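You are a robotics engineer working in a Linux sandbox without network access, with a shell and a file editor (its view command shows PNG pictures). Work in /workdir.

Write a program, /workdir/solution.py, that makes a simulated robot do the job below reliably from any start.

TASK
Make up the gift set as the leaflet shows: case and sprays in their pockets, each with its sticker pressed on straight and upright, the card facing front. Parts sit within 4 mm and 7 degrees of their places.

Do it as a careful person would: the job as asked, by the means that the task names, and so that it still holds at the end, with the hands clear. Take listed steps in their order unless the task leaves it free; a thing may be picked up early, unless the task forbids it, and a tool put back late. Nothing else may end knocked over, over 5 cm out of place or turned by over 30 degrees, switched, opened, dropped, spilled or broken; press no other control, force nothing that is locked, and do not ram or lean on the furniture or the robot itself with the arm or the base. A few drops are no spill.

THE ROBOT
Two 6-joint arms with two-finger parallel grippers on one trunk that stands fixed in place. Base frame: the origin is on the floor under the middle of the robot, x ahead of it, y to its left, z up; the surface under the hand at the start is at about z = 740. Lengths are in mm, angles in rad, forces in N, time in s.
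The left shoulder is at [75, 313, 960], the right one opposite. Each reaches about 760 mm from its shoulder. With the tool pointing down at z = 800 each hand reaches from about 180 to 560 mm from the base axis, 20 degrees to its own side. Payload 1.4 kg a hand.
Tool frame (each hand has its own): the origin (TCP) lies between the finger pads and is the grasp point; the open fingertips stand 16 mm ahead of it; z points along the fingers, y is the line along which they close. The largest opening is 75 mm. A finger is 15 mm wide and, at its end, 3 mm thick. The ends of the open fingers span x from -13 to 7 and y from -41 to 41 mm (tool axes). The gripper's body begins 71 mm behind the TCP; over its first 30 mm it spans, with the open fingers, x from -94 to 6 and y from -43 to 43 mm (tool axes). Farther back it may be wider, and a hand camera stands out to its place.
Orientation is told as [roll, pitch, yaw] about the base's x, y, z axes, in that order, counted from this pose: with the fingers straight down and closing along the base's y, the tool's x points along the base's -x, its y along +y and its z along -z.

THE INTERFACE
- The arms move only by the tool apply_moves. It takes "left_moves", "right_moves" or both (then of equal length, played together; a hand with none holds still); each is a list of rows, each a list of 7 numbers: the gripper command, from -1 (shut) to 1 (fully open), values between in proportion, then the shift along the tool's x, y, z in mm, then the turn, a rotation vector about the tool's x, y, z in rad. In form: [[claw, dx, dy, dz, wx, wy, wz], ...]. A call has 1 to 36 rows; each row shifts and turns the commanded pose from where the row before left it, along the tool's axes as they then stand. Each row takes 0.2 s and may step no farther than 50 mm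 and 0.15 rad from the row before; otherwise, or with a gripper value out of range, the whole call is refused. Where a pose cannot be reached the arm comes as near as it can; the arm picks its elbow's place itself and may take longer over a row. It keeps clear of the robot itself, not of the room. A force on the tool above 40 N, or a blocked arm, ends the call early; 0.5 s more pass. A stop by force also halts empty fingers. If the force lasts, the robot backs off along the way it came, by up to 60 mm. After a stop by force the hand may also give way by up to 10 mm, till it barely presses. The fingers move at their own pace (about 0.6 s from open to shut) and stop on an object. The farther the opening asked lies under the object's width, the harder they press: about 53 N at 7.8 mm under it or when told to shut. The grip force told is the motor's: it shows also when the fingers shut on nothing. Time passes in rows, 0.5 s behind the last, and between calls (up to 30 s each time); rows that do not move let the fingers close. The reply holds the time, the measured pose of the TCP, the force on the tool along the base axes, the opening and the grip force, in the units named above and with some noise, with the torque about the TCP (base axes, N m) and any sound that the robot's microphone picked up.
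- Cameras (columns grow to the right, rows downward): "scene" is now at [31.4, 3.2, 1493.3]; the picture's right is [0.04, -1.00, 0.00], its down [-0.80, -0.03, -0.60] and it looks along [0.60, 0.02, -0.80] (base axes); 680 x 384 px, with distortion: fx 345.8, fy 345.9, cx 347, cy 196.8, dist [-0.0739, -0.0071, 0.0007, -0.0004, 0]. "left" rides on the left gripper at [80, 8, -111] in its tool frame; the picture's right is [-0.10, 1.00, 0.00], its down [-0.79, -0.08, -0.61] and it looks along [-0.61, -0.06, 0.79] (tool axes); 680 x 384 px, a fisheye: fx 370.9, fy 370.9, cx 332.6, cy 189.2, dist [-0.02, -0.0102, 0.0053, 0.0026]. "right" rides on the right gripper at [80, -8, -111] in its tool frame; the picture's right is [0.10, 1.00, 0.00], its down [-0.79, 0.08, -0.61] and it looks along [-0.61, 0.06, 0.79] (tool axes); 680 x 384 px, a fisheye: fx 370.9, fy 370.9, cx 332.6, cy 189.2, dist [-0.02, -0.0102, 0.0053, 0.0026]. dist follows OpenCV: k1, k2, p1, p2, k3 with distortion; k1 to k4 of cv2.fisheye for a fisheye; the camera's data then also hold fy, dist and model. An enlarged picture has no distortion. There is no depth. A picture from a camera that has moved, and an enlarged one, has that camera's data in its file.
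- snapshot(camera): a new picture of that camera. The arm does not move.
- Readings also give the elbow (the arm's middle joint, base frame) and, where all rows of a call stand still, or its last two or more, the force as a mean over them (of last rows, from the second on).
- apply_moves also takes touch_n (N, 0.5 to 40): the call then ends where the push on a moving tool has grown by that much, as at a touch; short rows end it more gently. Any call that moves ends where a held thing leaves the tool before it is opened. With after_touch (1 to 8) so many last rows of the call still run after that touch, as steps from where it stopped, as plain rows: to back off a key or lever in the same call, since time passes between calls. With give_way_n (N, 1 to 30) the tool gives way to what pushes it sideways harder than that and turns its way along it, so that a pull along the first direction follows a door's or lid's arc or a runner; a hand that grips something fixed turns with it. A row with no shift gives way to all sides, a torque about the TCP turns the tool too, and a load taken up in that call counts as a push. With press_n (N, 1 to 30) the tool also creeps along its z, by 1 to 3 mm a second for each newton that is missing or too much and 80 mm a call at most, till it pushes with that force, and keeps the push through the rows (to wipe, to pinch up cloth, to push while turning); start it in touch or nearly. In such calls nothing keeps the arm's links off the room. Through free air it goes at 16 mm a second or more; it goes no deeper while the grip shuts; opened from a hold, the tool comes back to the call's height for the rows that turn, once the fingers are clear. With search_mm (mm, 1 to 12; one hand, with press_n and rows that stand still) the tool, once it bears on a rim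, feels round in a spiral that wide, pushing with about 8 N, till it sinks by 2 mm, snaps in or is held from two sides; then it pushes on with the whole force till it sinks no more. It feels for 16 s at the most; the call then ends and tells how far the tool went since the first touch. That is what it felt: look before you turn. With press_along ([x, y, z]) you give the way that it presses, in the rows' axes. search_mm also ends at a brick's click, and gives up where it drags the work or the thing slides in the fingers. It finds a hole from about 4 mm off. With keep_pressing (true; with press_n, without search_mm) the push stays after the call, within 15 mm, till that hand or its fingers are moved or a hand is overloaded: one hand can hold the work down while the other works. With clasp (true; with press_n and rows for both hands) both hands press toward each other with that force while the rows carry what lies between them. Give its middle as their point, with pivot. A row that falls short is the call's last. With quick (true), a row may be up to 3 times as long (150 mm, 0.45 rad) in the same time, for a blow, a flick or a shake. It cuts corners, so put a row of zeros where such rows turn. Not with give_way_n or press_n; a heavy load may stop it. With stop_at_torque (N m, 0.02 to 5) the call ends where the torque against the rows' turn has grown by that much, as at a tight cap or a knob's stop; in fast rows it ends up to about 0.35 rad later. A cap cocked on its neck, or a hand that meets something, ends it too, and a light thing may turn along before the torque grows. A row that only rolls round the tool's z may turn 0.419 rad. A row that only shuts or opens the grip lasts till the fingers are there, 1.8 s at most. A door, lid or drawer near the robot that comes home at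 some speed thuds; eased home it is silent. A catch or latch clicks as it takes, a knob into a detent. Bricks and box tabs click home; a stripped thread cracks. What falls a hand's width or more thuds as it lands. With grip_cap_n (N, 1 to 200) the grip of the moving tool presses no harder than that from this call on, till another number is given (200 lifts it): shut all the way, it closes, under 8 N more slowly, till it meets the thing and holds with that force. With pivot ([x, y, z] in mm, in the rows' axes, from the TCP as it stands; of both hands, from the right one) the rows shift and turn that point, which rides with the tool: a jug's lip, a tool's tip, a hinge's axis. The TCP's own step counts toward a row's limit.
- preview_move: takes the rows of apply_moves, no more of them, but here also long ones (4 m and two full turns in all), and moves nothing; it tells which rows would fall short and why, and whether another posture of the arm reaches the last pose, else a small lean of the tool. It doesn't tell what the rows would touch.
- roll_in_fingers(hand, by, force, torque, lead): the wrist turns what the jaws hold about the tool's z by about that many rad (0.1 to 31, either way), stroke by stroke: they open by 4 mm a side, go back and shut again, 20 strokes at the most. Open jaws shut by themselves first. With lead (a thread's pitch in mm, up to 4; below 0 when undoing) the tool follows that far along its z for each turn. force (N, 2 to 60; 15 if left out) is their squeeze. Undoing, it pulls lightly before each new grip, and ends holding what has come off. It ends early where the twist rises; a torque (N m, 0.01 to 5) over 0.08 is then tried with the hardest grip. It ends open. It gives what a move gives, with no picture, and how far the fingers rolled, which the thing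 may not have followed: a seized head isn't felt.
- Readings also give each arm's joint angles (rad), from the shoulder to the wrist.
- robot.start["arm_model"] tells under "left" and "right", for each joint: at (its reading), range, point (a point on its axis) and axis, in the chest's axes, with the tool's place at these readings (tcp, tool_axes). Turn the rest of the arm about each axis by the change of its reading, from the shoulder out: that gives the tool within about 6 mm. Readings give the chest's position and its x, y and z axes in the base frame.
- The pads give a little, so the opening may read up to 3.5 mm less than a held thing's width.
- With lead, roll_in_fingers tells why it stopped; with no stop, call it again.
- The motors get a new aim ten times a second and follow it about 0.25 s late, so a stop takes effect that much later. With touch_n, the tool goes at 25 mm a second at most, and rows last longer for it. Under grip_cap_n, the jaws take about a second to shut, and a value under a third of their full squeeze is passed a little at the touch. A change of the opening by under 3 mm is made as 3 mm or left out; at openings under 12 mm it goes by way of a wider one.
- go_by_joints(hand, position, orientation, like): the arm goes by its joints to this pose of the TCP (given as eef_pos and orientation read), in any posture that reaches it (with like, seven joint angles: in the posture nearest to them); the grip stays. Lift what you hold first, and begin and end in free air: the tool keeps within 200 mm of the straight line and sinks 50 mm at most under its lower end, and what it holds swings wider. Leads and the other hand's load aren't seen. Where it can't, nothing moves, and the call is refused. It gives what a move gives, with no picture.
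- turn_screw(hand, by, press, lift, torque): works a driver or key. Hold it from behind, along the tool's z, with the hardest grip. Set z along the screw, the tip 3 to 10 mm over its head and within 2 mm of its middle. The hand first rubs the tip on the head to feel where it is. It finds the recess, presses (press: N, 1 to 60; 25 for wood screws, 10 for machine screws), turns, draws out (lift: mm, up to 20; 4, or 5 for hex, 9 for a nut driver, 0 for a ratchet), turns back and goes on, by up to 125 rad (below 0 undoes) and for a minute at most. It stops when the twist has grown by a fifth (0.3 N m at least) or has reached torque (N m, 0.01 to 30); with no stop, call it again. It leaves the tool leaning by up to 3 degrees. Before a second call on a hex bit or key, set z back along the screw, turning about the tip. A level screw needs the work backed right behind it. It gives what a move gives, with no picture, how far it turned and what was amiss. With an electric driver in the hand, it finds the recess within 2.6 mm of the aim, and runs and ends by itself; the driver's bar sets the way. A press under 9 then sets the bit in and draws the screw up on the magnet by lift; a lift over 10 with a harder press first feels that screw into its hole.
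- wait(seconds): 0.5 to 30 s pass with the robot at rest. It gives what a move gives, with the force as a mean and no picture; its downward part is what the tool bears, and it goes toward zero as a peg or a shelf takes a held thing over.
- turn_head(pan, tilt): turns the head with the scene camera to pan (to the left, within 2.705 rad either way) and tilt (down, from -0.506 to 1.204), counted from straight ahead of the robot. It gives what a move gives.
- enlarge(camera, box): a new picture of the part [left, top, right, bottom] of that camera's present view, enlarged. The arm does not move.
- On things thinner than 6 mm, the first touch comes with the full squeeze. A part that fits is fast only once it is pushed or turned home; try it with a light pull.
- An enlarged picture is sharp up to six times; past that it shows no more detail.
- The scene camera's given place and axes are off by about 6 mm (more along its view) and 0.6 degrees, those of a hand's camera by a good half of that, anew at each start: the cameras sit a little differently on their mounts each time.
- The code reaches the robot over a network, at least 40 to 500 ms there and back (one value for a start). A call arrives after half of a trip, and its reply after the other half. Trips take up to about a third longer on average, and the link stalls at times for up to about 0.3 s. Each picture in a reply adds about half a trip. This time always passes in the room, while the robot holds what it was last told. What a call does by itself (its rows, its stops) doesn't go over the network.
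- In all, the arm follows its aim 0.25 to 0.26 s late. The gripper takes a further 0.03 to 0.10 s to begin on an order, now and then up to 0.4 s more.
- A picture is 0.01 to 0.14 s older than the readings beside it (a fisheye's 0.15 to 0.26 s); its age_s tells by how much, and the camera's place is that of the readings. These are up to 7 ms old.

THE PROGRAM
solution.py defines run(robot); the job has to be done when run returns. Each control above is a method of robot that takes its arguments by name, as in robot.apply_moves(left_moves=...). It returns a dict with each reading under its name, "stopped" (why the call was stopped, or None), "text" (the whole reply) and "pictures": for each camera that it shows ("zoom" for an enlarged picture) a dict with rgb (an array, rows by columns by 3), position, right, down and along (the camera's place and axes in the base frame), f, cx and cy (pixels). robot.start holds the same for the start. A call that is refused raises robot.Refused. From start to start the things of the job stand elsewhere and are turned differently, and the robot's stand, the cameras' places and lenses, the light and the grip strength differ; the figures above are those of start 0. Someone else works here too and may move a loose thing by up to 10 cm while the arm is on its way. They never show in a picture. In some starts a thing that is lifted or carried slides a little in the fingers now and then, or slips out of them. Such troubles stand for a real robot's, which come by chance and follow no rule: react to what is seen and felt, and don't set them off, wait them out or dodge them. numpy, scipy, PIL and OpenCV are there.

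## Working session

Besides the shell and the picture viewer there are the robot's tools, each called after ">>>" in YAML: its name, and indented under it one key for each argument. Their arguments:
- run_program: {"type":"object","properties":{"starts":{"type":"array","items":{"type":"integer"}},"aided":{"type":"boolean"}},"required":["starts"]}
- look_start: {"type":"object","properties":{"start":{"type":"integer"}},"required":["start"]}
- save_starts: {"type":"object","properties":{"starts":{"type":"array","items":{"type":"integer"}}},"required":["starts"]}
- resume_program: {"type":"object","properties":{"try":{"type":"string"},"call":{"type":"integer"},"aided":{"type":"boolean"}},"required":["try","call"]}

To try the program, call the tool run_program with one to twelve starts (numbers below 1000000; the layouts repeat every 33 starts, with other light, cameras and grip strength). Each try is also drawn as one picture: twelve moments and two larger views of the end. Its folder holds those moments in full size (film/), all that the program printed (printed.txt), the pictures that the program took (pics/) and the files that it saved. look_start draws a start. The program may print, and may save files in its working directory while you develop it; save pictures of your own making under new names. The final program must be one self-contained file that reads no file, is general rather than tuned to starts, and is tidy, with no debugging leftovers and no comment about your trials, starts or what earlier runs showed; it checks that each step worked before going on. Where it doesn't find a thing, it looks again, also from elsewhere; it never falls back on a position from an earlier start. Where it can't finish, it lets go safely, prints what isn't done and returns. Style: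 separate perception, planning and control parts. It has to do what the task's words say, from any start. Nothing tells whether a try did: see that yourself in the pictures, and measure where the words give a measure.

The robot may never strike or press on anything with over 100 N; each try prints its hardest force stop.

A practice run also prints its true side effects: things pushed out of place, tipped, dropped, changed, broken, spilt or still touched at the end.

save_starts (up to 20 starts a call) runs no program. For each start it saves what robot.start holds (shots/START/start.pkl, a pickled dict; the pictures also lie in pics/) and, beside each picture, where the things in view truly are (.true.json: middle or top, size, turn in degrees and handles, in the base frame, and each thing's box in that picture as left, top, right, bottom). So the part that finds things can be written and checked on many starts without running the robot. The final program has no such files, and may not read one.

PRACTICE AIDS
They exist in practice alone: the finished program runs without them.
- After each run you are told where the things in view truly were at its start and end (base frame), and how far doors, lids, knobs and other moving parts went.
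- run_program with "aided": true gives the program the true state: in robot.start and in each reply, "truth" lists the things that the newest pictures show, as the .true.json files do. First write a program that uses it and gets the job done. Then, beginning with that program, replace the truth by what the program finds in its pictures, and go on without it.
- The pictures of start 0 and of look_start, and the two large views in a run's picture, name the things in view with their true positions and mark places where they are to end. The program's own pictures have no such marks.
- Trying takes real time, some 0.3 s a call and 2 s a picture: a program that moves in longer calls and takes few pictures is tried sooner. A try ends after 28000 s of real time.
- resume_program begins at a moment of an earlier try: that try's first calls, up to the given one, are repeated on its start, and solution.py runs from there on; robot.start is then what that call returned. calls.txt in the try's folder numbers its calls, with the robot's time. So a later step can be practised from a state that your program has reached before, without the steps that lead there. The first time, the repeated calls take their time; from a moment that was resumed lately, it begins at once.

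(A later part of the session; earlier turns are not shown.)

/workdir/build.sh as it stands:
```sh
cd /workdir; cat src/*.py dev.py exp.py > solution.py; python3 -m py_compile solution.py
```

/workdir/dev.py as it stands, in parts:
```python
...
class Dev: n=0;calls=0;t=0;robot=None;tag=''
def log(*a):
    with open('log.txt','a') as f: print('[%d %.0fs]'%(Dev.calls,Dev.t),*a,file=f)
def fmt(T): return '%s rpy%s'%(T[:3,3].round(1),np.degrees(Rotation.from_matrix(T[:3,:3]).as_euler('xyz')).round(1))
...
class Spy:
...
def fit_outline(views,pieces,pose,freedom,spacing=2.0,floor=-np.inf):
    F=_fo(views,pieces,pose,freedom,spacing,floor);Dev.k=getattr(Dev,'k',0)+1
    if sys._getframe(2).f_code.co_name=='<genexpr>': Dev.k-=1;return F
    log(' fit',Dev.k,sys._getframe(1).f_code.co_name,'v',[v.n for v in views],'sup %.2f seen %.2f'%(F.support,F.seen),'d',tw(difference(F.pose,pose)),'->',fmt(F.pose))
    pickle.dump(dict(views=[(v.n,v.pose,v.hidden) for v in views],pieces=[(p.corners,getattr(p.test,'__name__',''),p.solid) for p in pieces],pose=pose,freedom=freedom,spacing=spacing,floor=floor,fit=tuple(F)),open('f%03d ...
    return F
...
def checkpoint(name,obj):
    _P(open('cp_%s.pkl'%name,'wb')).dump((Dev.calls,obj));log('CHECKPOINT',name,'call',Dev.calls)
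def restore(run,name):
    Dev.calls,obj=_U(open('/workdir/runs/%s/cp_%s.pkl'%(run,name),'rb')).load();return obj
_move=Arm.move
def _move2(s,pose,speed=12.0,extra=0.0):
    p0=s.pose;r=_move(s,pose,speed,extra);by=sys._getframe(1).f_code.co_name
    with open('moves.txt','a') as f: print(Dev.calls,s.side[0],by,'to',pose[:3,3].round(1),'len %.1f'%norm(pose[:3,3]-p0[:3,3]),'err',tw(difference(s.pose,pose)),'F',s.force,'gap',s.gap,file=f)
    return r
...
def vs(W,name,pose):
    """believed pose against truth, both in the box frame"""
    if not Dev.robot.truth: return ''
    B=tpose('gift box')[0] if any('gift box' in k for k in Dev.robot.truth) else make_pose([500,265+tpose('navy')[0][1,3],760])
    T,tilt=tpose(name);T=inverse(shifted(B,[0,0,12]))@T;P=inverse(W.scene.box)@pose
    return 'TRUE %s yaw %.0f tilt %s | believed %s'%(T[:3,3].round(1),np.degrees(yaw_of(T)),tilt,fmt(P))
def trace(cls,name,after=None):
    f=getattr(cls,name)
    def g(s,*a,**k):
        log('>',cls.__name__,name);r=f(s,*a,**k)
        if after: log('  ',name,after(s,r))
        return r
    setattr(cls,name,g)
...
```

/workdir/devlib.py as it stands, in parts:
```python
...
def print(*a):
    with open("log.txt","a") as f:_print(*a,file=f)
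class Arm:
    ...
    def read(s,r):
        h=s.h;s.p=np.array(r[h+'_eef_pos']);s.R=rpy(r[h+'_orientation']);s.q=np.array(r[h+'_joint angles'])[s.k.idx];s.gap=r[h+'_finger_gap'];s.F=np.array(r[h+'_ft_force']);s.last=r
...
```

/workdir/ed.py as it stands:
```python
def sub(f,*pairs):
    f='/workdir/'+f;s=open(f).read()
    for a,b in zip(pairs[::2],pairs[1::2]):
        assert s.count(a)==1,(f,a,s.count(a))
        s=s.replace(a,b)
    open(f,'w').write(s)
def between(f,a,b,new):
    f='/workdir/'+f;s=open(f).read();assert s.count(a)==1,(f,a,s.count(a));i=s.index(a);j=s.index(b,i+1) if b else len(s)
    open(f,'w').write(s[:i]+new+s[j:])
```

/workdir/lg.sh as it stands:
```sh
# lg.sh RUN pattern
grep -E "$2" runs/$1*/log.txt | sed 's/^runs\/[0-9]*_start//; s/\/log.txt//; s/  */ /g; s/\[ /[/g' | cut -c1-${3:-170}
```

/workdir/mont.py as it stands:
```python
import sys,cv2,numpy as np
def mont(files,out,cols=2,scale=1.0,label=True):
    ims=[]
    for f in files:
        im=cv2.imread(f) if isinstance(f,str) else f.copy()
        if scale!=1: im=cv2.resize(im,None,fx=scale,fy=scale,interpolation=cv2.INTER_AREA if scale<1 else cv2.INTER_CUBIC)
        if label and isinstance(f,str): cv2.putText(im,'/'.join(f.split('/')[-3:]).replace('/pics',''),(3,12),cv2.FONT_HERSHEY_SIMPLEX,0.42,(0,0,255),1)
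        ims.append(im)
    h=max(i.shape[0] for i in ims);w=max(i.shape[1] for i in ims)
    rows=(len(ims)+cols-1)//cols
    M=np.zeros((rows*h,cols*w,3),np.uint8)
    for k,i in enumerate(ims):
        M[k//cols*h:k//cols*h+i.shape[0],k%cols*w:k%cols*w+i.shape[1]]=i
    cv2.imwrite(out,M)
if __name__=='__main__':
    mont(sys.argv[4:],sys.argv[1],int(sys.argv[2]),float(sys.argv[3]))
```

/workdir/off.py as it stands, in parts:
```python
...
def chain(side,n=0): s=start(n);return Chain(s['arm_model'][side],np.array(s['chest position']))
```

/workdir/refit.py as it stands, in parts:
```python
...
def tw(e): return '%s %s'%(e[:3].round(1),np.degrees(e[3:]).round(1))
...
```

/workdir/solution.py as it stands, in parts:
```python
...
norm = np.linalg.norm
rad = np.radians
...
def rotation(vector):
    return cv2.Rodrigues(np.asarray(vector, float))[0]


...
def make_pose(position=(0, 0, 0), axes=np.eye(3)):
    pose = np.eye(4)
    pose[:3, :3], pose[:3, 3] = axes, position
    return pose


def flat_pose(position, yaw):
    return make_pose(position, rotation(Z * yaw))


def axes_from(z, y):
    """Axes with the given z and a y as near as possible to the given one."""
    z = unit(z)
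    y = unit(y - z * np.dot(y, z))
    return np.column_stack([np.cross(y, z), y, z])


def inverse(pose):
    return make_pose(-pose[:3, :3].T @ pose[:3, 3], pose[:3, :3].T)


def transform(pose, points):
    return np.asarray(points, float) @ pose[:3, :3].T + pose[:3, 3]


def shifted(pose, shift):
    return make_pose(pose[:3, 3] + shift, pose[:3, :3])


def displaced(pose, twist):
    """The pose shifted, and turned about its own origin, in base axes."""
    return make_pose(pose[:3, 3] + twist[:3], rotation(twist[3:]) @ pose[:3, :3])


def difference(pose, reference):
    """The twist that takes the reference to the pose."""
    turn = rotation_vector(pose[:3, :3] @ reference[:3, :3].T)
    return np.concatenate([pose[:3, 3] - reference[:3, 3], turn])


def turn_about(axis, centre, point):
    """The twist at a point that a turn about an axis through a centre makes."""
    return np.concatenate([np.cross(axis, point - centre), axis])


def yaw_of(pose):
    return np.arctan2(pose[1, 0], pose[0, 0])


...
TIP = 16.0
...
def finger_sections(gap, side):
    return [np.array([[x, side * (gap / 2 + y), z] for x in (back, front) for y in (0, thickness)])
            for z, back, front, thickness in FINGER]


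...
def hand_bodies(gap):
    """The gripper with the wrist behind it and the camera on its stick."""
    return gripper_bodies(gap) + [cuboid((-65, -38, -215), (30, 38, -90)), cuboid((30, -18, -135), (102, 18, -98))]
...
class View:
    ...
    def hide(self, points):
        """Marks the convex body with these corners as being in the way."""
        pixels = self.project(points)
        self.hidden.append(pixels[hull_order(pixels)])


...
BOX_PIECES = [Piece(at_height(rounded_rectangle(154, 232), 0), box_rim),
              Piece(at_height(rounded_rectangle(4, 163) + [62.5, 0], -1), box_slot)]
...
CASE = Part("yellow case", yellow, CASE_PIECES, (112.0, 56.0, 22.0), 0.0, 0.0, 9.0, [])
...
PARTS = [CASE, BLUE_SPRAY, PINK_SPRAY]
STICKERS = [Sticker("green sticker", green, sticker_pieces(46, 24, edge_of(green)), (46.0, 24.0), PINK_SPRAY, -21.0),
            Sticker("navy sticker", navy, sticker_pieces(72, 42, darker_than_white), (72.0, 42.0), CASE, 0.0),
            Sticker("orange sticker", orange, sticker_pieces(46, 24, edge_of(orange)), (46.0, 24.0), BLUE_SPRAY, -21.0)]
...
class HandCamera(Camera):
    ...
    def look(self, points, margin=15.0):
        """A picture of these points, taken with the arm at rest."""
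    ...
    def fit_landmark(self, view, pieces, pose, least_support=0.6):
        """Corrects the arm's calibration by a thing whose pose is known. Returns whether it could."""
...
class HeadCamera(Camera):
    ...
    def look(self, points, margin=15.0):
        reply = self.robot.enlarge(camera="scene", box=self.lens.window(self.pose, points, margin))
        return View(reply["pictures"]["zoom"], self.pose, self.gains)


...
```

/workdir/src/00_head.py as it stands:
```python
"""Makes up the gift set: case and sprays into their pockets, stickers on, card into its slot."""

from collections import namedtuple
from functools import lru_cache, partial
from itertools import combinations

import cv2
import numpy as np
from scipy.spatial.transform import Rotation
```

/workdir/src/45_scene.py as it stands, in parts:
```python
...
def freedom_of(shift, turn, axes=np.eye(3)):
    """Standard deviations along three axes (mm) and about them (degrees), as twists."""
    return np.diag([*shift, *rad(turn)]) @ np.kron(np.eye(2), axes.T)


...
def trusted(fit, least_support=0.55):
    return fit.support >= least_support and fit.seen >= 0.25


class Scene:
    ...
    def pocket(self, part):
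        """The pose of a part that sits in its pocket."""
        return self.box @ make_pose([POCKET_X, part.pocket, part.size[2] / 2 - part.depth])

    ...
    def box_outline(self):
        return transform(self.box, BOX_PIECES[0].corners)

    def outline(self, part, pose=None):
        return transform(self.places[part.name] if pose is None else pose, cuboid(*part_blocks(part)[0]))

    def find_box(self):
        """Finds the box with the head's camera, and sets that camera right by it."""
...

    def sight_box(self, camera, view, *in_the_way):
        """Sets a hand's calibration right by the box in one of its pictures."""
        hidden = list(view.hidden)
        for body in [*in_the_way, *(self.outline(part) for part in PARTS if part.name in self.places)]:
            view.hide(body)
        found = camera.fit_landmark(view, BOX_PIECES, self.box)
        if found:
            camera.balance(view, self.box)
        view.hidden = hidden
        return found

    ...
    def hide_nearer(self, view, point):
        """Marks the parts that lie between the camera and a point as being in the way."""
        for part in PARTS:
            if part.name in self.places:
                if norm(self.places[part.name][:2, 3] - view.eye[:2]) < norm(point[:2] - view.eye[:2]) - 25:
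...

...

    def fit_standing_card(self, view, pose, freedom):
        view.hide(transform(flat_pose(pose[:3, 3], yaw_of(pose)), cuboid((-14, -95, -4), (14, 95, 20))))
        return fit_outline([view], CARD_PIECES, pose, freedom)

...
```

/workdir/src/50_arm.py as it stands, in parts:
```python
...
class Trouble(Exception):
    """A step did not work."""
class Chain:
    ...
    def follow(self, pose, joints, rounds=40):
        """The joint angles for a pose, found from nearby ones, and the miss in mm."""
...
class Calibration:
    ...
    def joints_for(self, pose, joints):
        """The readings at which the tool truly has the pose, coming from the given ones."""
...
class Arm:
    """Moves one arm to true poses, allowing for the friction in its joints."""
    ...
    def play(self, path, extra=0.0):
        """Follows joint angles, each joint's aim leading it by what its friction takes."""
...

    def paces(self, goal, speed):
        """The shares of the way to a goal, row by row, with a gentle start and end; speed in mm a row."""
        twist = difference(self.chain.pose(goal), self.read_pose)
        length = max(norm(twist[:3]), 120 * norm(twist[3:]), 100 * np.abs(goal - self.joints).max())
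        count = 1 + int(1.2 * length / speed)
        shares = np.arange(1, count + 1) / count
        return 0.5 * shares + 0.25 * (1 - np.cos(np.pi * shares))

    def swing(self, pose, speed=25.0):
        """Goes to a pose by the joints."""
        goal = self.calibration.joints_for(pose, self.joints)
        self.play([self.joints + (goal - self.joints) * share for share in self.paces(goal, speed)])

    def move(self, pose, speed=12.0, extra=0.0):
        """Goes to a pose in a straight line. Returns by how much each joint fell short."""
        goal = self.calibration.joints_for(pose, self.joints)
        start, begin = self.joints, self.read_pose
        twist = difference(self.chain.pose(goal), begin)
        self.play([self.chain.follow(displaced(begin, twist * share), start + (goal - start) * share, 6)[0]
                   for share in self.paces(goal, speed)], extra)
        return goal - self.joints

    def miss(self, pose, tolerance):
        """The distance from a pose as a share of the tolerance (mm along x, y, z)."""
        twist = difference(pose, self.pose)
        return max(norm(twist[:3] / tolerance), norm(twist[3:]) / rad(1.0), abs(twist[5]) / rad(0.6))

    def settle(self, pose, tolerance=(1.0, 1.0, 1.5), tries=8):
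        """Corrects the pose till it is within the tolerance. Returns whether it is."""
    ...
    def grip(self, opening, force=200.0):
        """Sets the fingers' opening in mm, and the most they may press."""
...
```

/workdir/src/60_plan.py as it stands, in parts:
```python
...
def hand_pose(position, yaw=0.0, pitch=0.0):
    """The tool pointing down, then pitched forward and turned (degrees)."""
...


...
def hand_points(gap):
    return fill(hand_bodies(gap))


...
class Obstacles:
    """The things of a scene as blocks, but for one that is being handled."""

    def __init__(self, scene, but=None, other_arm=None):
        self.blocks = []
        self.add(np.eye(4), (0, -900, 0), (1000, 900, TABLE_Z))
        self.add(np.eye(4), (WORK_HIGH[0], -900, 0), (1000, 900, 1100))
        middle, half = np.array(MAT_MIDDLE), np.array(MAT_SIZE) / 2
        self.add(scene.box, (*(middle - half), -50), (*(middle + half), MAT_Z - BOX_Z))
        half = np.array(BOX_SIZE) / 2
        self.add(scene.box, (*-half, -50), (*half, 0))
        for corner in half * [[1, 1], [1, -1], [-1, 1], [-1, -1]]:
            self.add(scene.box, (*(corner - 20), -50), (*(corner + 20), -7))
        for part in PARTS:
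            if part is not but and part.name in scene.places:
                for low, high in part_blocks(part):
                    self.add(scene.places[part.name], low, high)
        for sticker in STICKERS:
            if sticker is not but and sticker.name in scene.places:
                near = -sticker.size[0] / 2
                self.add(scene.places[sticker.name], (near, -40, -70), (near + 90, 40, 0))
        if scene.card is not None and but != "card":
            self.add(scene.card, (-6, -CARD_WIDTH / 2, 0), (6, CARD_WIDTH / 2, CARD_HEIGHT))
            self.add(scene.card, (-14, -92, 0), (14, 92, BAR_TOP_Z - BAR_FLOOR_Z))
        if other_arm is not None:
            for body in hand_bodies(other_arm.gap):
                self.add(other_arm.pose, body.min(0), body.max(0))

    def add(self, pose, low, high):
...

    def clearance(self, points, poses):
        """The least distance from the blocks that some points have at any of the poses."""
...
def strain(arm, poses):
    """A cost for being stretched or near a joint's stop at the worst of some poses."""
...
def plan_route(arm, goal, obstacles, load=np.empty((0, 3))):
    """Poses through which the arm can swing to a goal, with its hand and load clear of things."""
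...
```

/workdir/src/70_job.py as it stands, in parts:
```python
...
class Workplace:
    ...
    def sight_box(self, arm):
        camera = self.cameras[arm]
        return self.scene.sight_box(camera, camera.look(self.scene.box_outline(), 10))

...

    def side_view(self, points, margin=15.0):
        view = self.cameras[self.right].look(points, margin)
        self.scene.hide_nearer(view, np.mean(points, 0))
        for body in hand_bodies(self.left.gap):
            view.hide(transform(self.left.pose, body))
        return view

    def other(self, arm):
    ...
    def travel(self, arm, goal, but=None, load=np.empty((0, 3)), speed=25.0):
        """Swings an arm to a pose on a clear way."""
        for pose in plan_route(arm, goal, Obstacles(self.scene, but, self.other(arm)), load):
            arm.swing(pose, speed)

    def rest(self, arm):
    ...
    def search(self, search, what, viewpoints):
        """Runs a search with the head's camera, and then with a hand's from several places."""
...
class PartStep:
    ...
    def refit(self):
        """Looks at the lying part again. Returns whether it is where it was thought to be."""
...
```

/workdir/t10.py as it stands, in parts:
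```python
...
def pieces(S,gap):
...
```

```bash
cd /workdir
cat > src/62_plan_sticker.py <<'EOF'


# ---------------------------------------------------------------------------
# Planning: how to peel a sticker, lay it and press it on
# ---------------------------------------------------------------------------

PINCH_PITCH = rad(25)
BITE = 11.0


def tip_pose(position, axes):
    """The tool's pose with its fingertips at a position."""
    return make_pose(position, axes) @ make_pose([0, 0, -TIP])


def pinch_pose(position, pitch=PINCH_PITCH):
    """The tool reaching forward and a little down, with one finger above the other."""
    return tip_pose(position, axes_from(rotation(Y * pitch) @ X, -Z))


def peeling_path(sticker):
    """Tool poses in the sticker's frame that lift it off its liner, from the pinch on."""
    start, free = X * (BITE - sticker.size[0] / 2), sticker.size[0] - BITE
    return [pinch_pose(start + free * np.array([ahead, 0, up]))
            for ahead, up in [(0, 0), (0.03, 0.12), (0.09, 0.3), (0.2, 0.52), (0.37, 0.8), (0.54, 1.15), (0.54, 1.6)]]


def laying_pose(sticker, held, height=None):
    """The tool's pose in the frame of a sticker's place, with the sticker's far end on that place.
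    With a height, the fingertips have come down to it and the sticker bends to lie flat."""
    end = make_pose(X * sticker.size[0] / 2)
    tool = end @ make_pose(axes=rotation(Y * PINCH_PITCH)) @ inverse(held @ end)
    if height is None:
        return tool
    tip = transform(inverse(end) @ tool, Z * TIP)
    return shifted(tool, [-np.sqrt(tip[0] ** 2 + tip[2] ** 2 - 1.5 * height ** 2) - tip[0], 0, height - tip[2]])


def pressing_spots(sticker):
    """Points all over a sticker, from its far end to its near end."""
    length, width = sticker.size
    lanes = [-3.5, 3.5] if width < 30 else [-14, 0, 14]
    places = np.linspace(length / 2 - 3, 3 - length / 2, int(length * len(lanes) / 7))
    return np.array([[x, lanes[i % len(lanes)], 0] for i, x in enumerate(places)])


def plan_press(arm, points, obstacles):
    """The most upright way for the shut fingers to press on some points.
    Returns its lean and the tool's pose when they touch the origin."""
    tips = np.vstack([finger_sections(0, side)[0] for side in (-1, 1)])
    body = hand_points(0)[hand_points(0)[:, 2] < -10]
    for lean in (0, 10, 20, 27, 34, 41):
        for yaw, roll in [(90, 0), (75, 0), (75, 20), (90, 25), (50, 20), (25, 0)]:
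            axes = hand_pose(np.zeros(3), -yaw * arm.sign, lean)[:3, :3] @ rotation(Z * rad(roll) * arm.sign)
            corners = tips @ axes.T
            tool = make_pose(-corners[corners[:, 2] < corners[:, 2].min() + 0.5].mean(0), axes)
            poses = [shifted(tool, point) for point in points]
            if strain(arm, poses + [shifted(poses[0], Z * 25)]) < 0.8 and obstacles.clearance(body, poses) > 8:
                return lean, tool
    return np.inf, None
EOF
python - <<'EOF'
from ed import *
sub('src/60_plan.py','''        if other_arm is not None:
            for body in hand_bodies(other_arm.gap):
                self.add(other_arm.pose, body.min(0), body.max(0))
''','''
    def with_hand(self, pose, gap):
        for body in hand_bodies(gap):
            self.add(pose, body.min(0), body.max(0))
        return self
''','def __init__(self, scene, but=None, other_arm=None):','def __init__(self, scene, but=None):')
sub('src/70_job.py','''        for pose in plan_route(arm, goal, Obstacles(self.scene, but, self.other(arm)), load):''',
'''        obstacles = Obstacles(self.scene, but).with_hand(self.other(arm).pose, self.other(arm).gap)
        for pose in plan_route(arm, goal, obstacles, load):''',
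'''    def side_view(self, points, margin=15.0):
        view = self.cameras[self.right].look(points, margin)
        self.scene.hide_nearer(view, np.mean(points, 0))
        for body in hand_bodies(self.left.gap):
            view.hide(transform(self.left.pose, body))
        return view
''','''    def look(self, camera, points, margin=15.0):
        """A picture in which the hands and the parts that are in the way are marked."""
        view = camera.look(points, margin)
        self.scene.hide_nearer(view, np.mean(points, 0))
        for arm in self.cameras:
            if self.cameras[arm] is not camera:
                for body in hand_bodies(arm.gap):
                    view.hide(transform(arm.pose, body))
        return view

    def side_view(self, points, margin=15.0):
        return self.look(self.cameras[self.right], points, margin)

    def survey(self):
        """Clears the head's view and sets its camera right by the box."""
        for arm in self.cameras:
            self.rest(arm)
        if not self.scene.align_head():
            self.find_box()
''',
'''        camera = self.cameras[arm]
        return self.scene.sight_box(camera, camera.look(self.scene.box_outline(), 10))''',
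'''        return self.scene.sight_box(self.cameras[arm], self.look(self.cameras[arm], self.scene.box_outline(), 10))''')
sub('src/45_scene.py','''    def sight_box(self''','''    def align_head(self):
        """Sets the head's camera right by the box, which is taken to be where it was."""
        view = self.head.look(self.box_outline(), 25)
        for part in PARTS:
            if part.name in self.places:
                view.hide(self.outline(part))
        fit = fit_outline([view], BOX_PIECES, self.box, freedom_of((2, 2, 0.3), (0.05, 0.05, 0.7)))
        if trusted(fit, 0.7):
            self.head.pose = self.box @ inverse(fit.pose) @ self.head.pose
        return trusted(fit, 0.7)

    def sight_box(self''',
'''    def fit_standing_card(''','''    def sticker_place(self, sticker):
        """The pose of a sticker that is on its part."""
        top = transform(self.places[sticker.part.name], [sticker.middle, 0, sticker.part.size[2] / 2])
        return flat_pose([*top[:2], self.pocket(sticker.part)[2, 3] + sticker.part.size[2] / 2],
                         yaw_of(self.places[sticker.part.name]))

    def fit_standing_card(''')
between('src/50_arm.py','    def move(self','    def miss(','''    def move(self, pose, speed=12.0, extra=0.0, by_way_of=()):
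        """Goes to a pose in straight lines. Returns by how much each joint fell short."""
        path = [self.joints]
        for stop in [*by_way_of, pose]:
            start, begin = path[-1], self.chain.pose(path[-1])
            goal = self.calibration.joints_for(stop, start)
            twist = difference(self.chain.pose(goal), begin)
            path += [self.chain.follow(displaced(begin, twist * share), start + (goal - start) * share, 6)[0]
                     for share in self.paces(start, goal, speed)]
        self.play(path[1:], extra)
        return goal - self.joints

''')
sub('src/50_arm.py','def paces(self, goal, speed):','def paces(self, start, goal, speed):',
'''        twist = difference(self.chain.pose(goal), self.read_pose)
        length = max(norm(twist[:3]), 120 * norm(twist[3:]), 100 * np.abs(goal - self.joints).max())''',
'''        twist = difference(self.chain.pose(goal), self.chain.pose(start))
        length = max(norm(twist[:3]), 120 * norm(twist[3:]), 100 * np.abs(goal - start).max())''',
'self.paces(goal, speed)])','self.paces(self.joints, goal, speed)])')
sub('dev.py','def _move2(s,pose,speed=12.0,extra=0.0):','def _move2(s,pose,speed=12.0,extra=0.0,by_way_of=()):','_move(s,pose,speed,extra)','_move(s,pose,speed,extra,by_way_of)')
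EOF
cat > src/75_sticker.py <<'EOF'


class StickerStep:
    """Peels a sticker and lays it on its part with the right hand, pins it with the left, and presses it on."""

    def __init__(self, workplace, sticker):
        self.workplace, self.sticker, self.scene = workplace, sticker, workplace.scene
        self.arm, self.helper = workplace.right, workplace.left
        self.length = sticker.size[0]
        self.held = self.goal = self.pin = None

    def do(self):
        self.plan()
        self.peel()
        self.bring()
        self.lay()
        self.release()
        self.press()
        self.check()

    def plan(self):
        self.workplace.survey()
        self.workplace.search(partial(self.scene.search_sticker, self.sticker), self.sticker.name, [(30, -260), (30, -360)])
        self.goal = self.scene.sticker_place(self.sticker)
        self.held = inverse(pinch_pose(X * (BITE - self.length / 2), 0.0))
        obstacles = Obstacles(self.scene, self.sticker.part)
        obstacles.with_hand(self.goal @ laying_pose(self.sticker, self.held, 3.0), 10)
        self.pin = plan_press(self.helper, self.pinning_spots(), obstacles)[1]
        if self.pin is None:
            raise Trouble(f"the left hand does not reach the {self.sticker.part.name}")

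    def pinning_spots(self):
        return transform(self.goal, [[self.length / 2 - 7, 0, 0], [BITE + 20 - self.length / 2, 0, 0]])

    def peel(self):
        place, camera = self.scene.places[self.sticker.name], self.workplace.cameras[self.arm]
        path = [place @ pose for pose in peeling_path(self.sticker)]
        self.workplace.travel(self.arm, shifted(path[0], [-45, 0, 25]))
        self.arm.grip(20)
        for back, up in [(45, 25), (22, 2), (8, 0)]:
            self.arm.move(shifted(path[0], [-back, 0, up]), 8.0)
            view = camera.look(transform(place, self.sticker.pieces[0].corners), 15)
            if not camera.fit_landmark(view, self.sticker.pieces, place):
                raise Trouble(f"the {self.sticker.name} is not where it was")
        self.arm.move(path[0], 5.0)
        self.arm.settle(path[0], (1.5, 1.5, 1.5), 4)
        self.arm.grip(0)
        tip = transform(inverse(place) @ self.arm.pose, Z * TIP)
        self.held = inverse(pinch_pose([*tip[:2], 0], 0.0))
        self.arm.move(path[-1], 4.0, by_way_of=path[1:-1])

    def hovering(self, height):
        return shifted(self.goal @ laying_pose(self.sticker, self.held), Z * height)

    def bring(self):
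        """Holds the sticker just above its place, with the left hand's camera on it."""
        load = transform(self.held, self.sticker.pieces[0].corners)
        self.workplace.travel(self.arm, self.hovering(30), load=load, speed=20.0)
        self.workplace.sight_box(self.arm)
        self.workplace.travel(self.helper, shifted(self.pin, self.pinning_spots()[1]) @ make_pose([-8, 0, -80]))
        self.helper.grip(0)
        self.workplace.sight_box(self.helper)
        self.look_at_load()
        self.arm.move(self.hovering(8), 6.0)
        self.workplace.sight_box(self.arm)
        self.look_at_load()

    def views(self, pose):
        corners = transform(pose, self.sticker.pieces[0].corners)
        return [self.workplace.look(camera, corners) for camera in (self.workplace.head, self.workplace.cameras[self.helper])]

    def look_at_load(self):
        """Finds how the sticker stands in the fingers."""
        pose = self.arm.pose @ self.held
        views, tip = self.views(pose), transform(self.arm.pose, Z * TIP)
        for spread in (1.0, 3.0):
            freedom = [*freedom_of((2 * spread, 2 * spread, 1), (1, 0, 3 * spread), pose[:3, :3]),
                       turn_about(pose[:3, 1] * rad(3 * spread), tip, pose[:3, 3])]
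            fit = fit_outline(views, self.sticker.pieces, pose, freedom, 1.0)
            if trusted(fit, 0.5):
                self.held = inverse(self.arm.pose) @ fit.pose
                return
        raise Trouble(f"the {self.sticker.name} is not seen in the fingers")

    def fit_laid(self, views):
        return fit_outline(views, self.sticker.pieces, self.goal, freedom_of((3, 3, 0.5), (0.5, 1, 4)), 1.0)

    def lay(self):
        """Sets the far end down, and then the rest as far as the lower finger allows."""
        self.arm.move(self.hovering(4), 4.0)
        self.arm.settle(self.hovering(4), (1.0, 1.0, 2.0), 5)
        drop = (self.length - BITE) * np.sin(PINCH_PITCH)
        path = [self.goal @ laying_pose(self.sticker, self.held, height) for height in (drop, 0.55 * drop, 3.0)]
        self.arm.move(path[-1], 3.0, by_way_of=path[:-1])
        self.arm.settle(path[-1], (1.5, 1.2, 1.5), 3)
        self.fit_laid(self.views(self.goal))

    def dab(self, arm, tool, point):
        """Presses on a point, and stays there."""
        height = max(arm.pose[2, 3], tool[2, 3] + point[2] + 7)
        way = [make_pose([*pose[:2, 3], height], tool[:3, :3]) for pose in (arm.pose, shifted(tool, point))]
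        arm.move(shifted(tool, point - Z * 15), 7.0, by_way_of=way)

    def release(self):
        """Pins the sticker down and draws the right fingers off it."""
        spots = self.pinning_spots()
        self.helper.move(shifted(self.pin, spots[0] + Z * 8), 10.0)
        self.helper.settle(shifted(self.pin, spots[0] + Z * 8), (1.5, 1.5, 3.0), 3)
        for spot in spots:
            self.dab(self.helper, self.pin, spot)
        self.arm.grip(6)
        back = -self.goal[:3, 0]
        self.arm.move(shifted(self.arm.pose, back * 30 + Z * 2), 3.0)
        self.arm.move(shifted(self.arm.pose, back * 35 + Z * 30))
        self.helper.move(shifted(self.helper.pose, Z * 25), 7.0)

    def press(self):
        """Presses the sticker on all over, with the hand that can do it more upright."""
        spots = transform(self.goal, pressing_spots(self.sticker))
        plans = {arm: plan_press(arm, spots[[0, 1, -2, -1]], Obstacles(self.scene, self.sticker.part))
                 for arm in (self.helper, self.arm)}
        arm = min(plans, key=lambda arm: plans[arm][0])
        tool = plans[arm][1]
        self.workplace.rest(self.workplace.other(arm))
        self.workplace.travel(arm, shifted(tool, spots[0] + Z * 45))
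        self.workplace.sight_box(arm)
        arm.grip(0)
        arm.move(shifted(tool, spots[0] + Z * 8))
        for spot in spots:
            self.dab(arm, tool, spot)
        arm.move(shifted(arm.pose, Z * 30), 8.0)

    def check(self):
        self.workplace.survey()
        self.fit_laid([self.workplace.head.look(transform(self.goal, self.sticker.pieces[0].corners), 20)])
EOF
cat >> dev.py <<'EOF'
def vsk(s,pose): return vs(s,s.sticker.name,pose)+' part '+vs(s,s.sticker.part.name.split()[0]+(' mask' if s.sticker.part is CASE else ' pocket'),s.scene.places[s.sticker.part.name]).split('|')[0]
trace(StickerStep,'look_at_load',lambda s,r:vsk(s,s.arm.pose@s.held)+' held '+fmt(s.held))
trace(StickerStep,'fit_laid',lambda s,r:vsk(s,r.pose)+' off '+tw(difference(r.pose,s.goal)))
for n in('plan','peel','bring','lay','release','press','check'): trace(StickerStep,n)
EOF
cat > exp.py <<'EOF'
def run(robot):
    robot=Spy(robot);W=restore('027_start1','parts')
    for p in STICKERS:
        try: StickerStep(W,p).do()
        except Trouble as e: print('FAILED',e);break
        checkpoint(p.name.split()[0],W)
EOF
sh build.sh; python -c "import ast;ast.parse(open('solution.py').read())"
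```

```text
(no output)
```

>>> resume_program:
  try: "027_start1"
  call: 131
  aided: true

```text
start 1: the program ran to its end; ended at 326 s after 77 calls; force stops 0; side effects: none; picture: runs/028_start1/film.png
truly, at the start (base frame, mm): yellow mask case middle [490.0, 142.0, 759.0], turned -88.0 degrees; pink pocket spray middle [480.0, 334.0, 765.0], turned 9.0 degrees; blue pocket spray middle [496.0, 219.0, 765.0], turned -86.0 degrees; navy sticker middle [556.0, -310.0, 814.0], turned -90.0 degrees; green sticker middle [543.0, -370.0, 814.0], turned -90.0 degrees; orange sticker middle [543.0, -250.0, 814.0], turned -90.0 degrees; yellow greeting card middle [628.0, 240.0, 811.0], turned -90.0 degrees; gift box middle [500.0, -45.0, 760.0], turned -90.0 degrees; sticker peel block middle [572.0, -310.0, 781.0], turned -90.0 degrees; gift set board middle [545.0, -45.0, 753.0], turned -90.0 degrees
truly, at the end (base frame, mm): yellow mask case middle [489.0, -46.0, 774.0], turned -90.0 degrees; pink pocket spray middle [487.0, 30.0, 777.0], turned -90.0 degrees; blue pocket spray middle [489.0, -134.0, 777.0], turned -91.0 degrees; navy sticker middle [556.0, -310.0, 814.0], turned -90.0 degrees; green sticker middle [469.0, 36.0, 794.0], turned -91.0 degrees; orange sticker middle [543.0, -250.0, 814.0], turned -90.0 degrees; yellow greeting card middle [626.0, 240.0, 811.0], turned -90.0 degrees; gift box middle [500.0, -45.0, 760.0], turned -90.0 degrees; gift set board middle [545.0, -45.0, 753.0], turned -90.0 degrees; sticker peel block middle [572.0, -310.0, 781.0], turned -90.0 degrees; gift set leaflet middle [807.0, -84.0, 873.0], turned -89.0 degrees
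FAILED the navy sticker is not where it was
```

```bash
cd /workdir && sh lg.sh 028 '.' 210; grep dab runs/028_start1/moves.txt | sed 's/  */ /g' | cut -c1-120; python showf.py 028 5 0.4
```

```text
[131 0s] > StickerStep plan
[133 184s] fit 1 align_head v [1] sup 0.99 seen 1.00 d [0.5 0.7 -0. ] [0. 0. -0.1]deg -> [500.6 -40.4 772. ] rpy[0. 0. -0.2]
[135 184s] fit 2 search_sticker v [3] sup 1.00 seen 1.00 d [-0.1 0.4 0.2] [-0.2 -0.3 0. ]deg -> [541.9 -367.6 814.5] rpy[-0.2 -0.3 0. ]
[135 184s] > StickerStep peel
[140 193s] fit 3 fit_landmark v [4] sup 1.00 seen 1.00 d [1.8 -0.3 1.4] [0.3 -0. -0.1]deg -> [543.7 -367.9 815.9] rpy[0.1 -0.3 -0.1]
[142 196s] fit 4 fit_landmark v [5] sup 1.00 seen 1.00 d [0.3 -1.1 -0.2] [0. 0. -0.1]deg -> [542.1 -368.7 814.3] rpy[-0.2 -0.3 -0.1]
[144 197s] fit 5 fit_landmark v [6] sup 0.98 seen 0.97 d [-0.5 -0.2 -1.1] [-0. 0.1 0. ]deg -> [541.3 -367.8 813.4] rpy[-0.3 -0.2 0. ]
[147 205s] > StickerStep bring
[150 212s] fit 6 fit_landmark v [7] sup 0.88 seen 0.53 d [-2.8 4.2 1.4] [1. -0.3 -0.5]deg -> [497.3 -36.8 773.4] rpy[1. -0.3 -0.6]
[153 220s] fit 7 fit_landmark v [8] sup 0.90 seen 0.80 d [0.2 -0.6 -1.1] [-0.3 -0.4 -0.2]deg -> [500.4 -41.7 770.9] rpy[-0.3 -0.4 -0.4]
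[153 220s] > StickerStep look_at_load
[155 220s] fit 8 look_at_load v [9, 10] sup 0.99 seen 0.77 d [0.4 1.8 -1.8] [-0.6 -0.6 0.6]deg -> [473.9 38.7 828.2] rpy[-2. 25. -0.3]
[155 220s] look_at_load TRUE [-26. 80. 57.] yaw 0 tilt 26 | believed [-26.4 79.7 56.2] rpy[-2. 25. -0.1] part TRUE [-12. 82.5 5. ] yaw 0 tilt 0 held [-0.7 1.4 29. ] rpy[-157.8 -89.3 -113. ]
[157 222s] fit 9 fit_landmark v [11] sup 0.87 seen 0.39 d [-0.3 0.3 -0.2] [0.3 0.1 -0. ]deg -> [499.8 -40.8 771.8] rpy[0.3 0.1 -0.2]
[157 222s] > StickerStep look_at_load
[159 222s] fit 10 look_at_load v [12, 13] sup 0.99 seen 0.78 d [0.1 -0.4 -0.3] [0. -0.3 0.2]deg -> [472.7 42.9 812.2] rpy[0.2 24.4 -0.3]
[159 222s] look_at_load TRUE [-27. 85. 41.] yaw -1 tilt 25 | believed [-27.7 83.9 40.2] rpy[0.2 24.4 -0.1] part TRUE [-12. 82.5 5. ] yaw 0 tilt 0 held [-0.3 1.6 29.3] rpy[-154.5 -89. -116.4]
[159 222s] > StickerStep lay
[163 227s] > StickerStep fit_laid
[163 227s] fit 11 fit_laid v [14, 15] sup 0.86 seen 0.79 d [1. -1.6 -0.4] [0.1 -1. -0.6]deg -> [469.9 39.6 793.6] rpy[0.1 -1. -1. ]
[163 227s] fit_laid TRUE [-30. 81. 26.] yaw -1 tilt 2 | believed [-30.4 80.6 21.6] rpy[0.1 -1. -0.8] part TRUE [-13. 82.5 5. ] yaw 0 tilt 0 off [1. -1.6 -0.4] [0.1 -1. -0.6]deg
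[163 227s] > StickerStep release
[170 243s] > StickerStep press
[174 250s] fit 12 fit_landmark v [16] sup 0.86 seen 0.82 d [-0.3 -1.6 0.5] [-0.3 -0.2 -0.1]deg -> [499.8 -42.7 772.5] rpy[-0.3 -0.2 -0.2]
[190 299s] > StickerStep check
[193 306s] fit 13 align_head v [17] sup 0.99 seen 1.00 d [-0.3 -0.3 0.1] [-0. 0. 0.1]deg -> [499.8 -41.4 772.1] rpy[-0. 0. -0.1]
[194 306s] > StickerStep fit_laid
[194 306s] fit 14 fit_laid v [18] sup 1.00 seen 1.00 d [0.4 -1.6 0.4] [0.2 -0.6 -1. ]deg -> [469.4 39.6 794.4] rpy[0.2 -0.6 -1.4]
[194 306s] fit_laid TRUE [-31. 81. 22.] yaw -1 tilt 0 | believed [-31. 80.6 22.4] rpy[0.2 -0.6 -1.2] part TRUE [-13. 82.5 5. ] yaw 0 tilt 0 off [0.4 -1.6 0.4] [0.2 -0.6 -1. ]deg
[194 306s] CHECKPOINT green call 194
[194 306s] > StickerStep plan
[197 309s] fit 15 align_head v [19] sup 0.99 seen 1.00 d [0. 0.1 -0. ] [0. 0. 0.]deg -> [500.2 -40.9 772. ] rpy[0. 0. -0.2]
[201 313s] fit 16 search_sticker v [21] sup 1.00 seen 1.00 d [-1.3 0.5 0.2] [-0.2 -0.4 -0.1]deg -> [554.7 -307.5 814.5] rpy[-0.2 -0.4 -0.1]
[201 313s] > StickerStep peel
[208 326s] fit 17 fit_landmark v [22] sup 0.00 seen 0.00 d [0. 0. 0.] [0. 0. 0.]deg -> [554.7 -307.5 814.5] rpy[-0.2 -0.4 -0.1]
[208 326s] TROUBLE the navy sticker is not where it was
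165 l dab to [485. 39. 795.6] len 22.8 err [ 1.7 -0.2 15.1] [-0.3 -0.4 0.3]deg F [ 7.8 -5. 9.4] gap 0.0
166 l dab to [477. 39. 795.6] len 18.0 err [ 2.1 2.2 15.3] [-0.1 -0.3 0.2]deg F [ 4.8 -2.3 8.8] gap 0.0
177 l dab to [487.8 35.4 795.6] len 37.7 err [-10.4 6.4 36. ] [-1.4 3.3 7. ]deg F [-0.1 0.4 1.7] gap 0.0
178 l dab to [484.5 42.4 795.6] len 36.6 err [-10.3 9.9 35.8] [-1.7 3.8 7.7]deg F [-3.4 0.6 1.3] gap 0.0
179 l dab to [481.1 35.4 795.6] len 40.2 err [-7.1 12. 35.2] [-1.5 3.7 7.5]deg F [-0.3 -1.6 1.7] gap 0.0
180 l dab to [477.8 42.4 795.6] len 35.7 err [-10.1 7.2 37.1] [-1.3 3.4 7.2]deg F [0.4 0. 2. ] gap 0.0
181 l dab to [474.4 35.5 795.6] len 40.3 err [-7.8 7.4 37.6] [-1.4 3.4 7.1]deg F [ 6. -2.1 1.2] gap 0.0
182 l dab to [471.1 42.5 795.6] len 37.9 err [-11. 4.1 35.3] [-1.5 3.7 6.8]deg F [-8.3 4.9 -0.6] gap 0.0
183 l dab to [467.8 35.5 795.6] len 37.7 err [-6.3 10.3 37.3] [-1.5 3.6 7.5]deg F [ 0.3 -0.6 1.9] gap 0.0
184 l dab to [464.5 42.5 795.6] len 37.6 err [-9. 6.3 37.9] [-1.6 3.4 7.4]deg F [-0.8 1.7 0.5] gap 0.0
185 l dab to [461.1 35.5 795.6] len 40.5 err [-8.1 4.7 38.1] [-1.8 3.3 7.1]deg F [-0.1 0.9 2.2] gap 0.0
186 l dab to [457.8 42.6 795.6] len 38.5 err [-10.6 1.9 37.8] [-1.5 3.6 7.1]deg F [0.7 1. 1.7] gap 0.0
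187 l dab to [454.4 35.6 795.6] len 39.5 err [-7.2 9.1 38.4] [-1.3 3.4 7.7]deg F [0.6 0. 1.4] gap 0.0
188 l dab to [451.1 42.6 795.6] len 38.6 err [-9.6 5.8 38.5] [-1.4 3.5 7.6]deg F [-0.1 0.8 1.9] gap 0.0
189 l dab to [447.8 35.6 795.6] len 41.0 err [-7.4 4.4 38.8] [-1.7 3.2 7. ]deg F [-0.3 0.6 1.8] gap 0.0
```

View /workdir/pics/a.png

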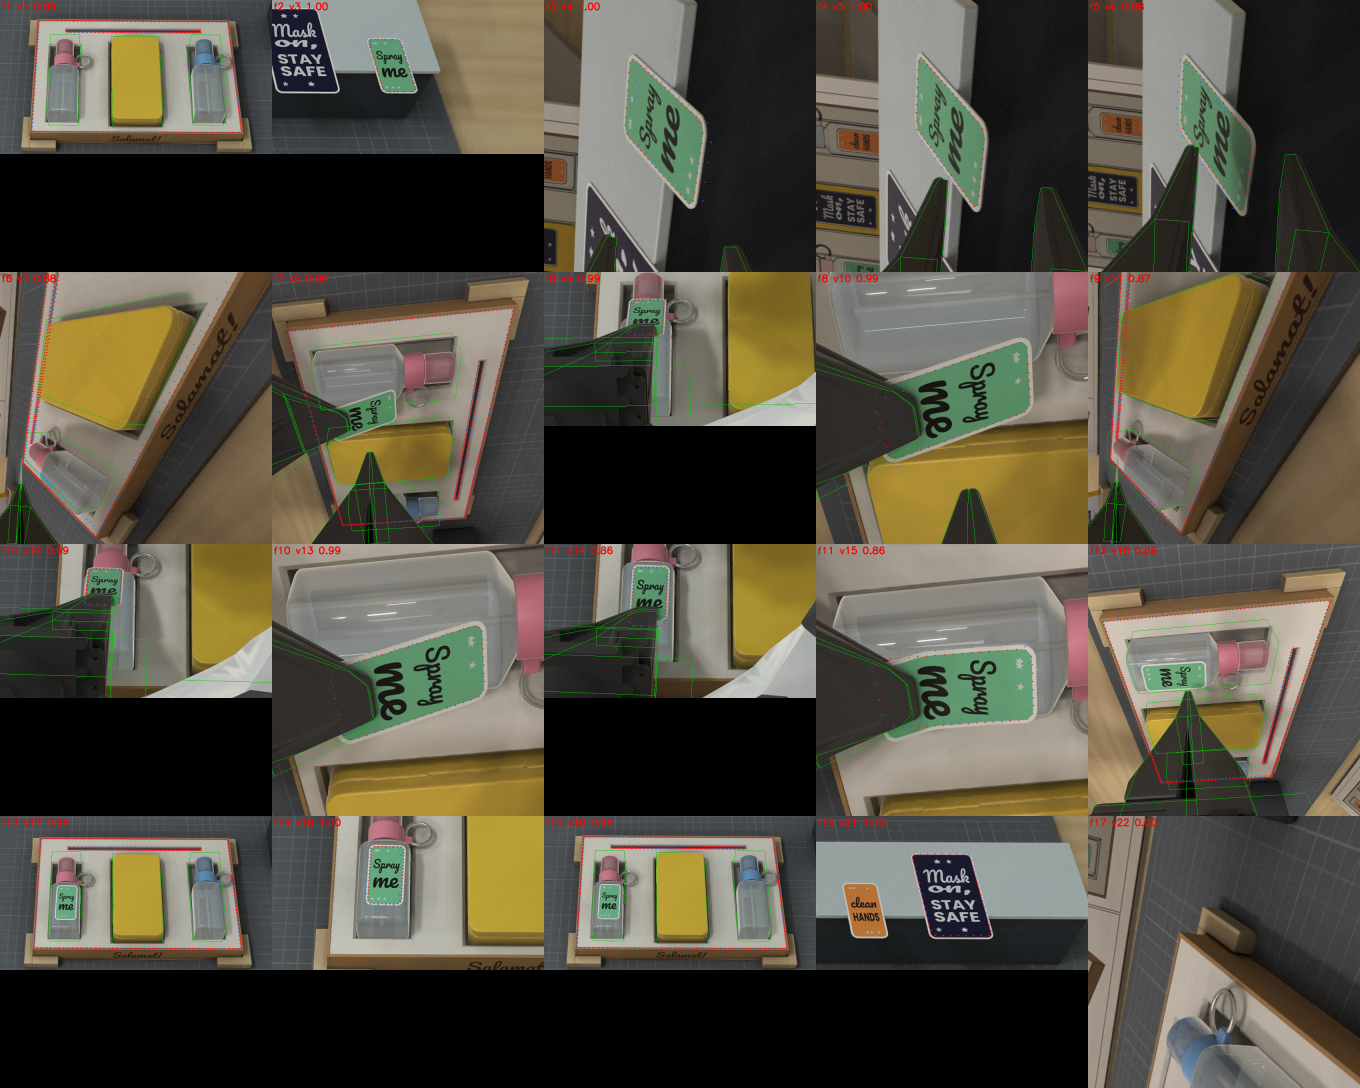

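```bash
cd /workdir && grep -v ' dab ' runs/028_start1/moves.txt | sed 's/  */ /g' | cut -c1-130; sed -n '165,212p' runs/028_start1/calls.txt | cut -c1-140 | awk 'NR<14||NR>25'
```

```text
138 r peel to [ 470.3 -367.6 846.1] len 4.4 err [-1. -0.4 -0.5] [-0.3 0.3 -0.1]deg F [-2.2 0.5 -1.6] gap 19.9
141 r peel to [ 493.3 -367.6 823.1] len 32.8 err [-0. 0.1 -0.7] [-0.2 0.3 -0.1]deg F [-1.3 -0.1 2.9] gap 19.9
143 r peel to [ 507.3 -367.6 821.1] len 13.3 err [ 0.9 -0.5 0.4] [-0.3 -0.3 -0. ]deg F [-2.7 0.2 2. ] gap 19.9
145 r peel to [ 515.3 -367.6 821.1] len 6.3 err [ 0.4 1. -0.7] [-0.2 -0. 0.2]deg F [-2.9 -1.6 2.8] gap 19.9
147 r peel to [ 534. -367.3 877.2] len 60.4 err [1. 0.5 2.6] [-0.3 -0.5 0. ]deg F [ 0.4 -1.5 -3. ] gap 0.0
156 r bring to [445.5 40.8 825.5] len 16.9 err [0.9 1.6 0.2] [ 0.3 -0.2 -0.2]deg F [-1.8 -5.4 2.4] gap 0.0
160 r lay to [445.4 41.2 821.9] len 4.8 err [-0.3 -0.1 -0.8] [-0.1 0. -0. ]deg F [ 0.6 -0.2 1.7] gap 0.0
161 r lay to [441.5 41.3 804. ] len 17.6 err [ 0.4 -0.8 0.2] [ 0.4 -0.3 -0.3]deg F [ 0. -1.8 2.6] gap 0.0
164 l release to [485. 39. 818.6] len 75.3 err [ 0.9 0.9 -0.2] [0.1 0.1 0.2]deg F [-2.4 2.4 1.2] gap 0.0
168 r release to [412.6 41.1 807.6] len 30.1 err [-0.7 -0.6 -2. ] [-0.3 0.3 0.1]deg F [ 1.4 3.8 -2.6] gap 6.1
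169 r release to [376.8 40.7 835.7] len 46.1 err [-0.6 0.1 -0.9] [-0.2 0.4 0.1]deg F [ 1.2 5.4 -2.1] gap 6.1
170 l release to [479. 41.2 835.9] len 25.0 err [-0.5 1.2 -1.5] [0.5 0.3 0.1]deg F [ 1.6 -0.6 -1.9] gap 0.0
176 l press to [487.8 35.4 818.6] len 20.5 err [-9.7 8.3 12.4] [-0.1 3.5 5.5]deg F [ 5.7 -4.4 0. ] gap 0.0
190 l press to [440.4 40. 864.4] len 30.0 err [-4.1 0.8 40.3] [-1. 3. 6.2]deg F [-1.9 1.6 -2.2] gap 0.0
206 r peel to [ 470.1 -307.4 846. ] len 376.5 err [-74.2 164.1 0.6] [-6.3 -0.1 3.3]deg F [ 0.8 3.1 -3.4] gap 19.9
165 232.4 s apply_moves
166 234.6 s apply_moves
167 236.1 s apply_moves
168 239.3 s apply_moves
169 241.0 s apply_moves
170 242.6 s apply_moves
171 247.1 s apply_moves
172 248.6 s apply_moves
173 249.5 s apply_moves
174 249.6 s enlarge
175 251.3 s apply_moves
176 252.1 s apply_moves
177 255.0 s apply_moves
190 298.7 s apply_moves
191 304.0 s apply_moves
192 305.5 s apply_moves
193 305.6 s enlarge
194 305.9 s enlarge
195 307.9 s apply_moves
196 309.3 s apply_moves
197 309.4 s enlarge
198 311.4 s apply_moves
199 312.6 s apply_moves
200 312.7 s enlarge
201 313.1 s enlarge
202 315.7 s apply_moves
203 316.6 s apply_moves
204 318.0 s apply_moves
205 319.1 s apply_moves
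206 325.9 s apply_moves
207 326.0 s enlarge
208 326.3 s enlarge
```

View /workdir/runs/028_start1/film.png

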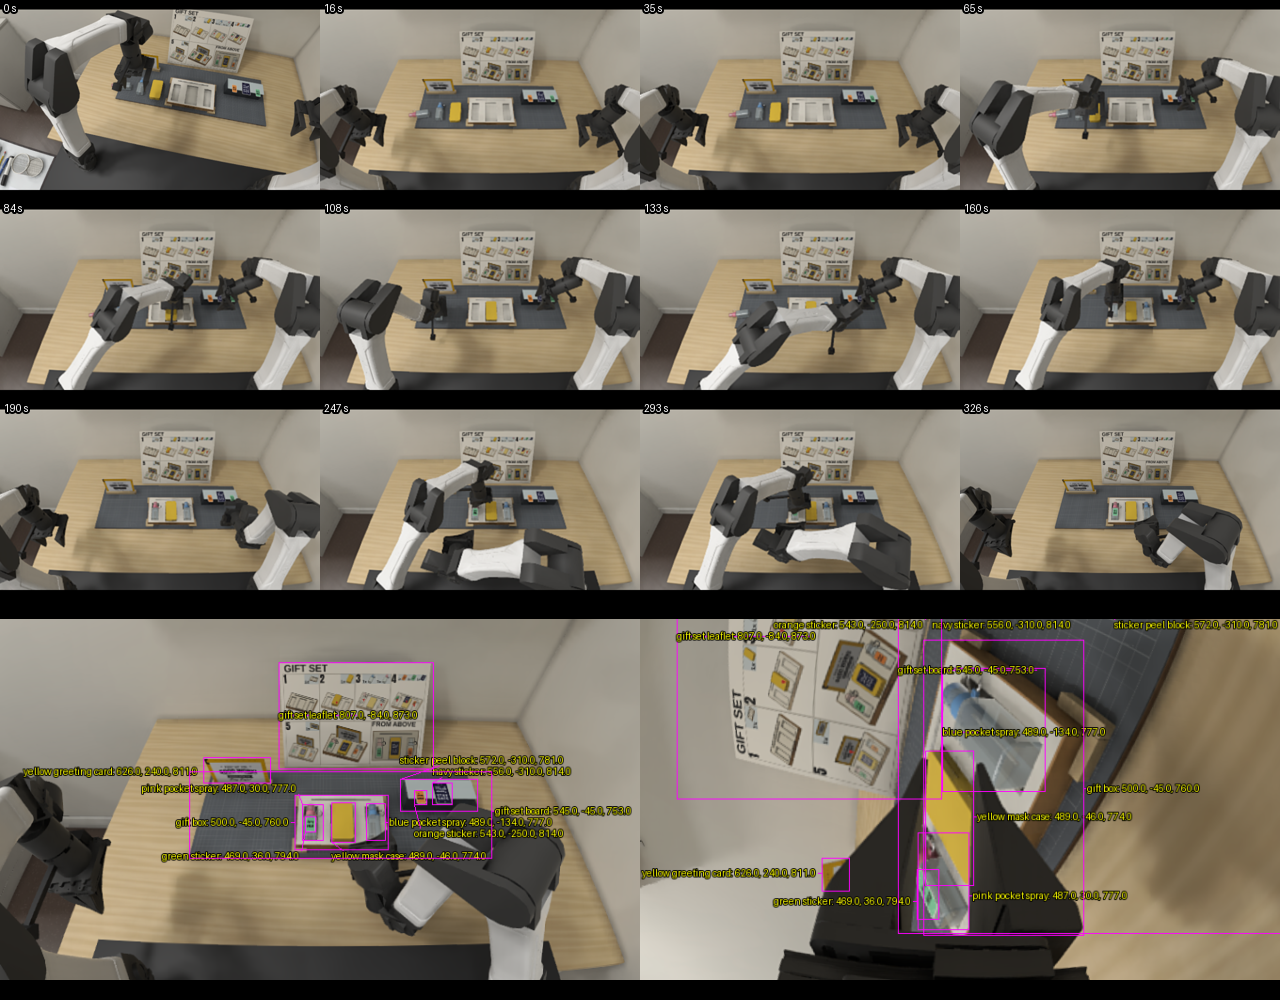

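```bash
cd /workdir && cat >> dev.py <<'EOF'
_play=Arm.play
def _play2(s,path,extra=0.0):
    j0=s.joints;_play(s,path,extra);e=difference(s.read_pose,s.chain.pose(path[-1]))
    if norm(e[:3])>20 or norm(e[3:])>.06:
        log('SHORT',s.side,tw(e),'from',j0,'to',path[-1],'got',s.joints,'rows',len(path))
        if not getattr(Dev,'told',0): Dev.told=1;log(Dev.robot.last['text'])
Arm.play=_play2
EOF
sed -i 's/for p in STICKERS:/for p in STICKERS[:1]:/' exp.py; sh build.sh
```

```text
(no output)
```

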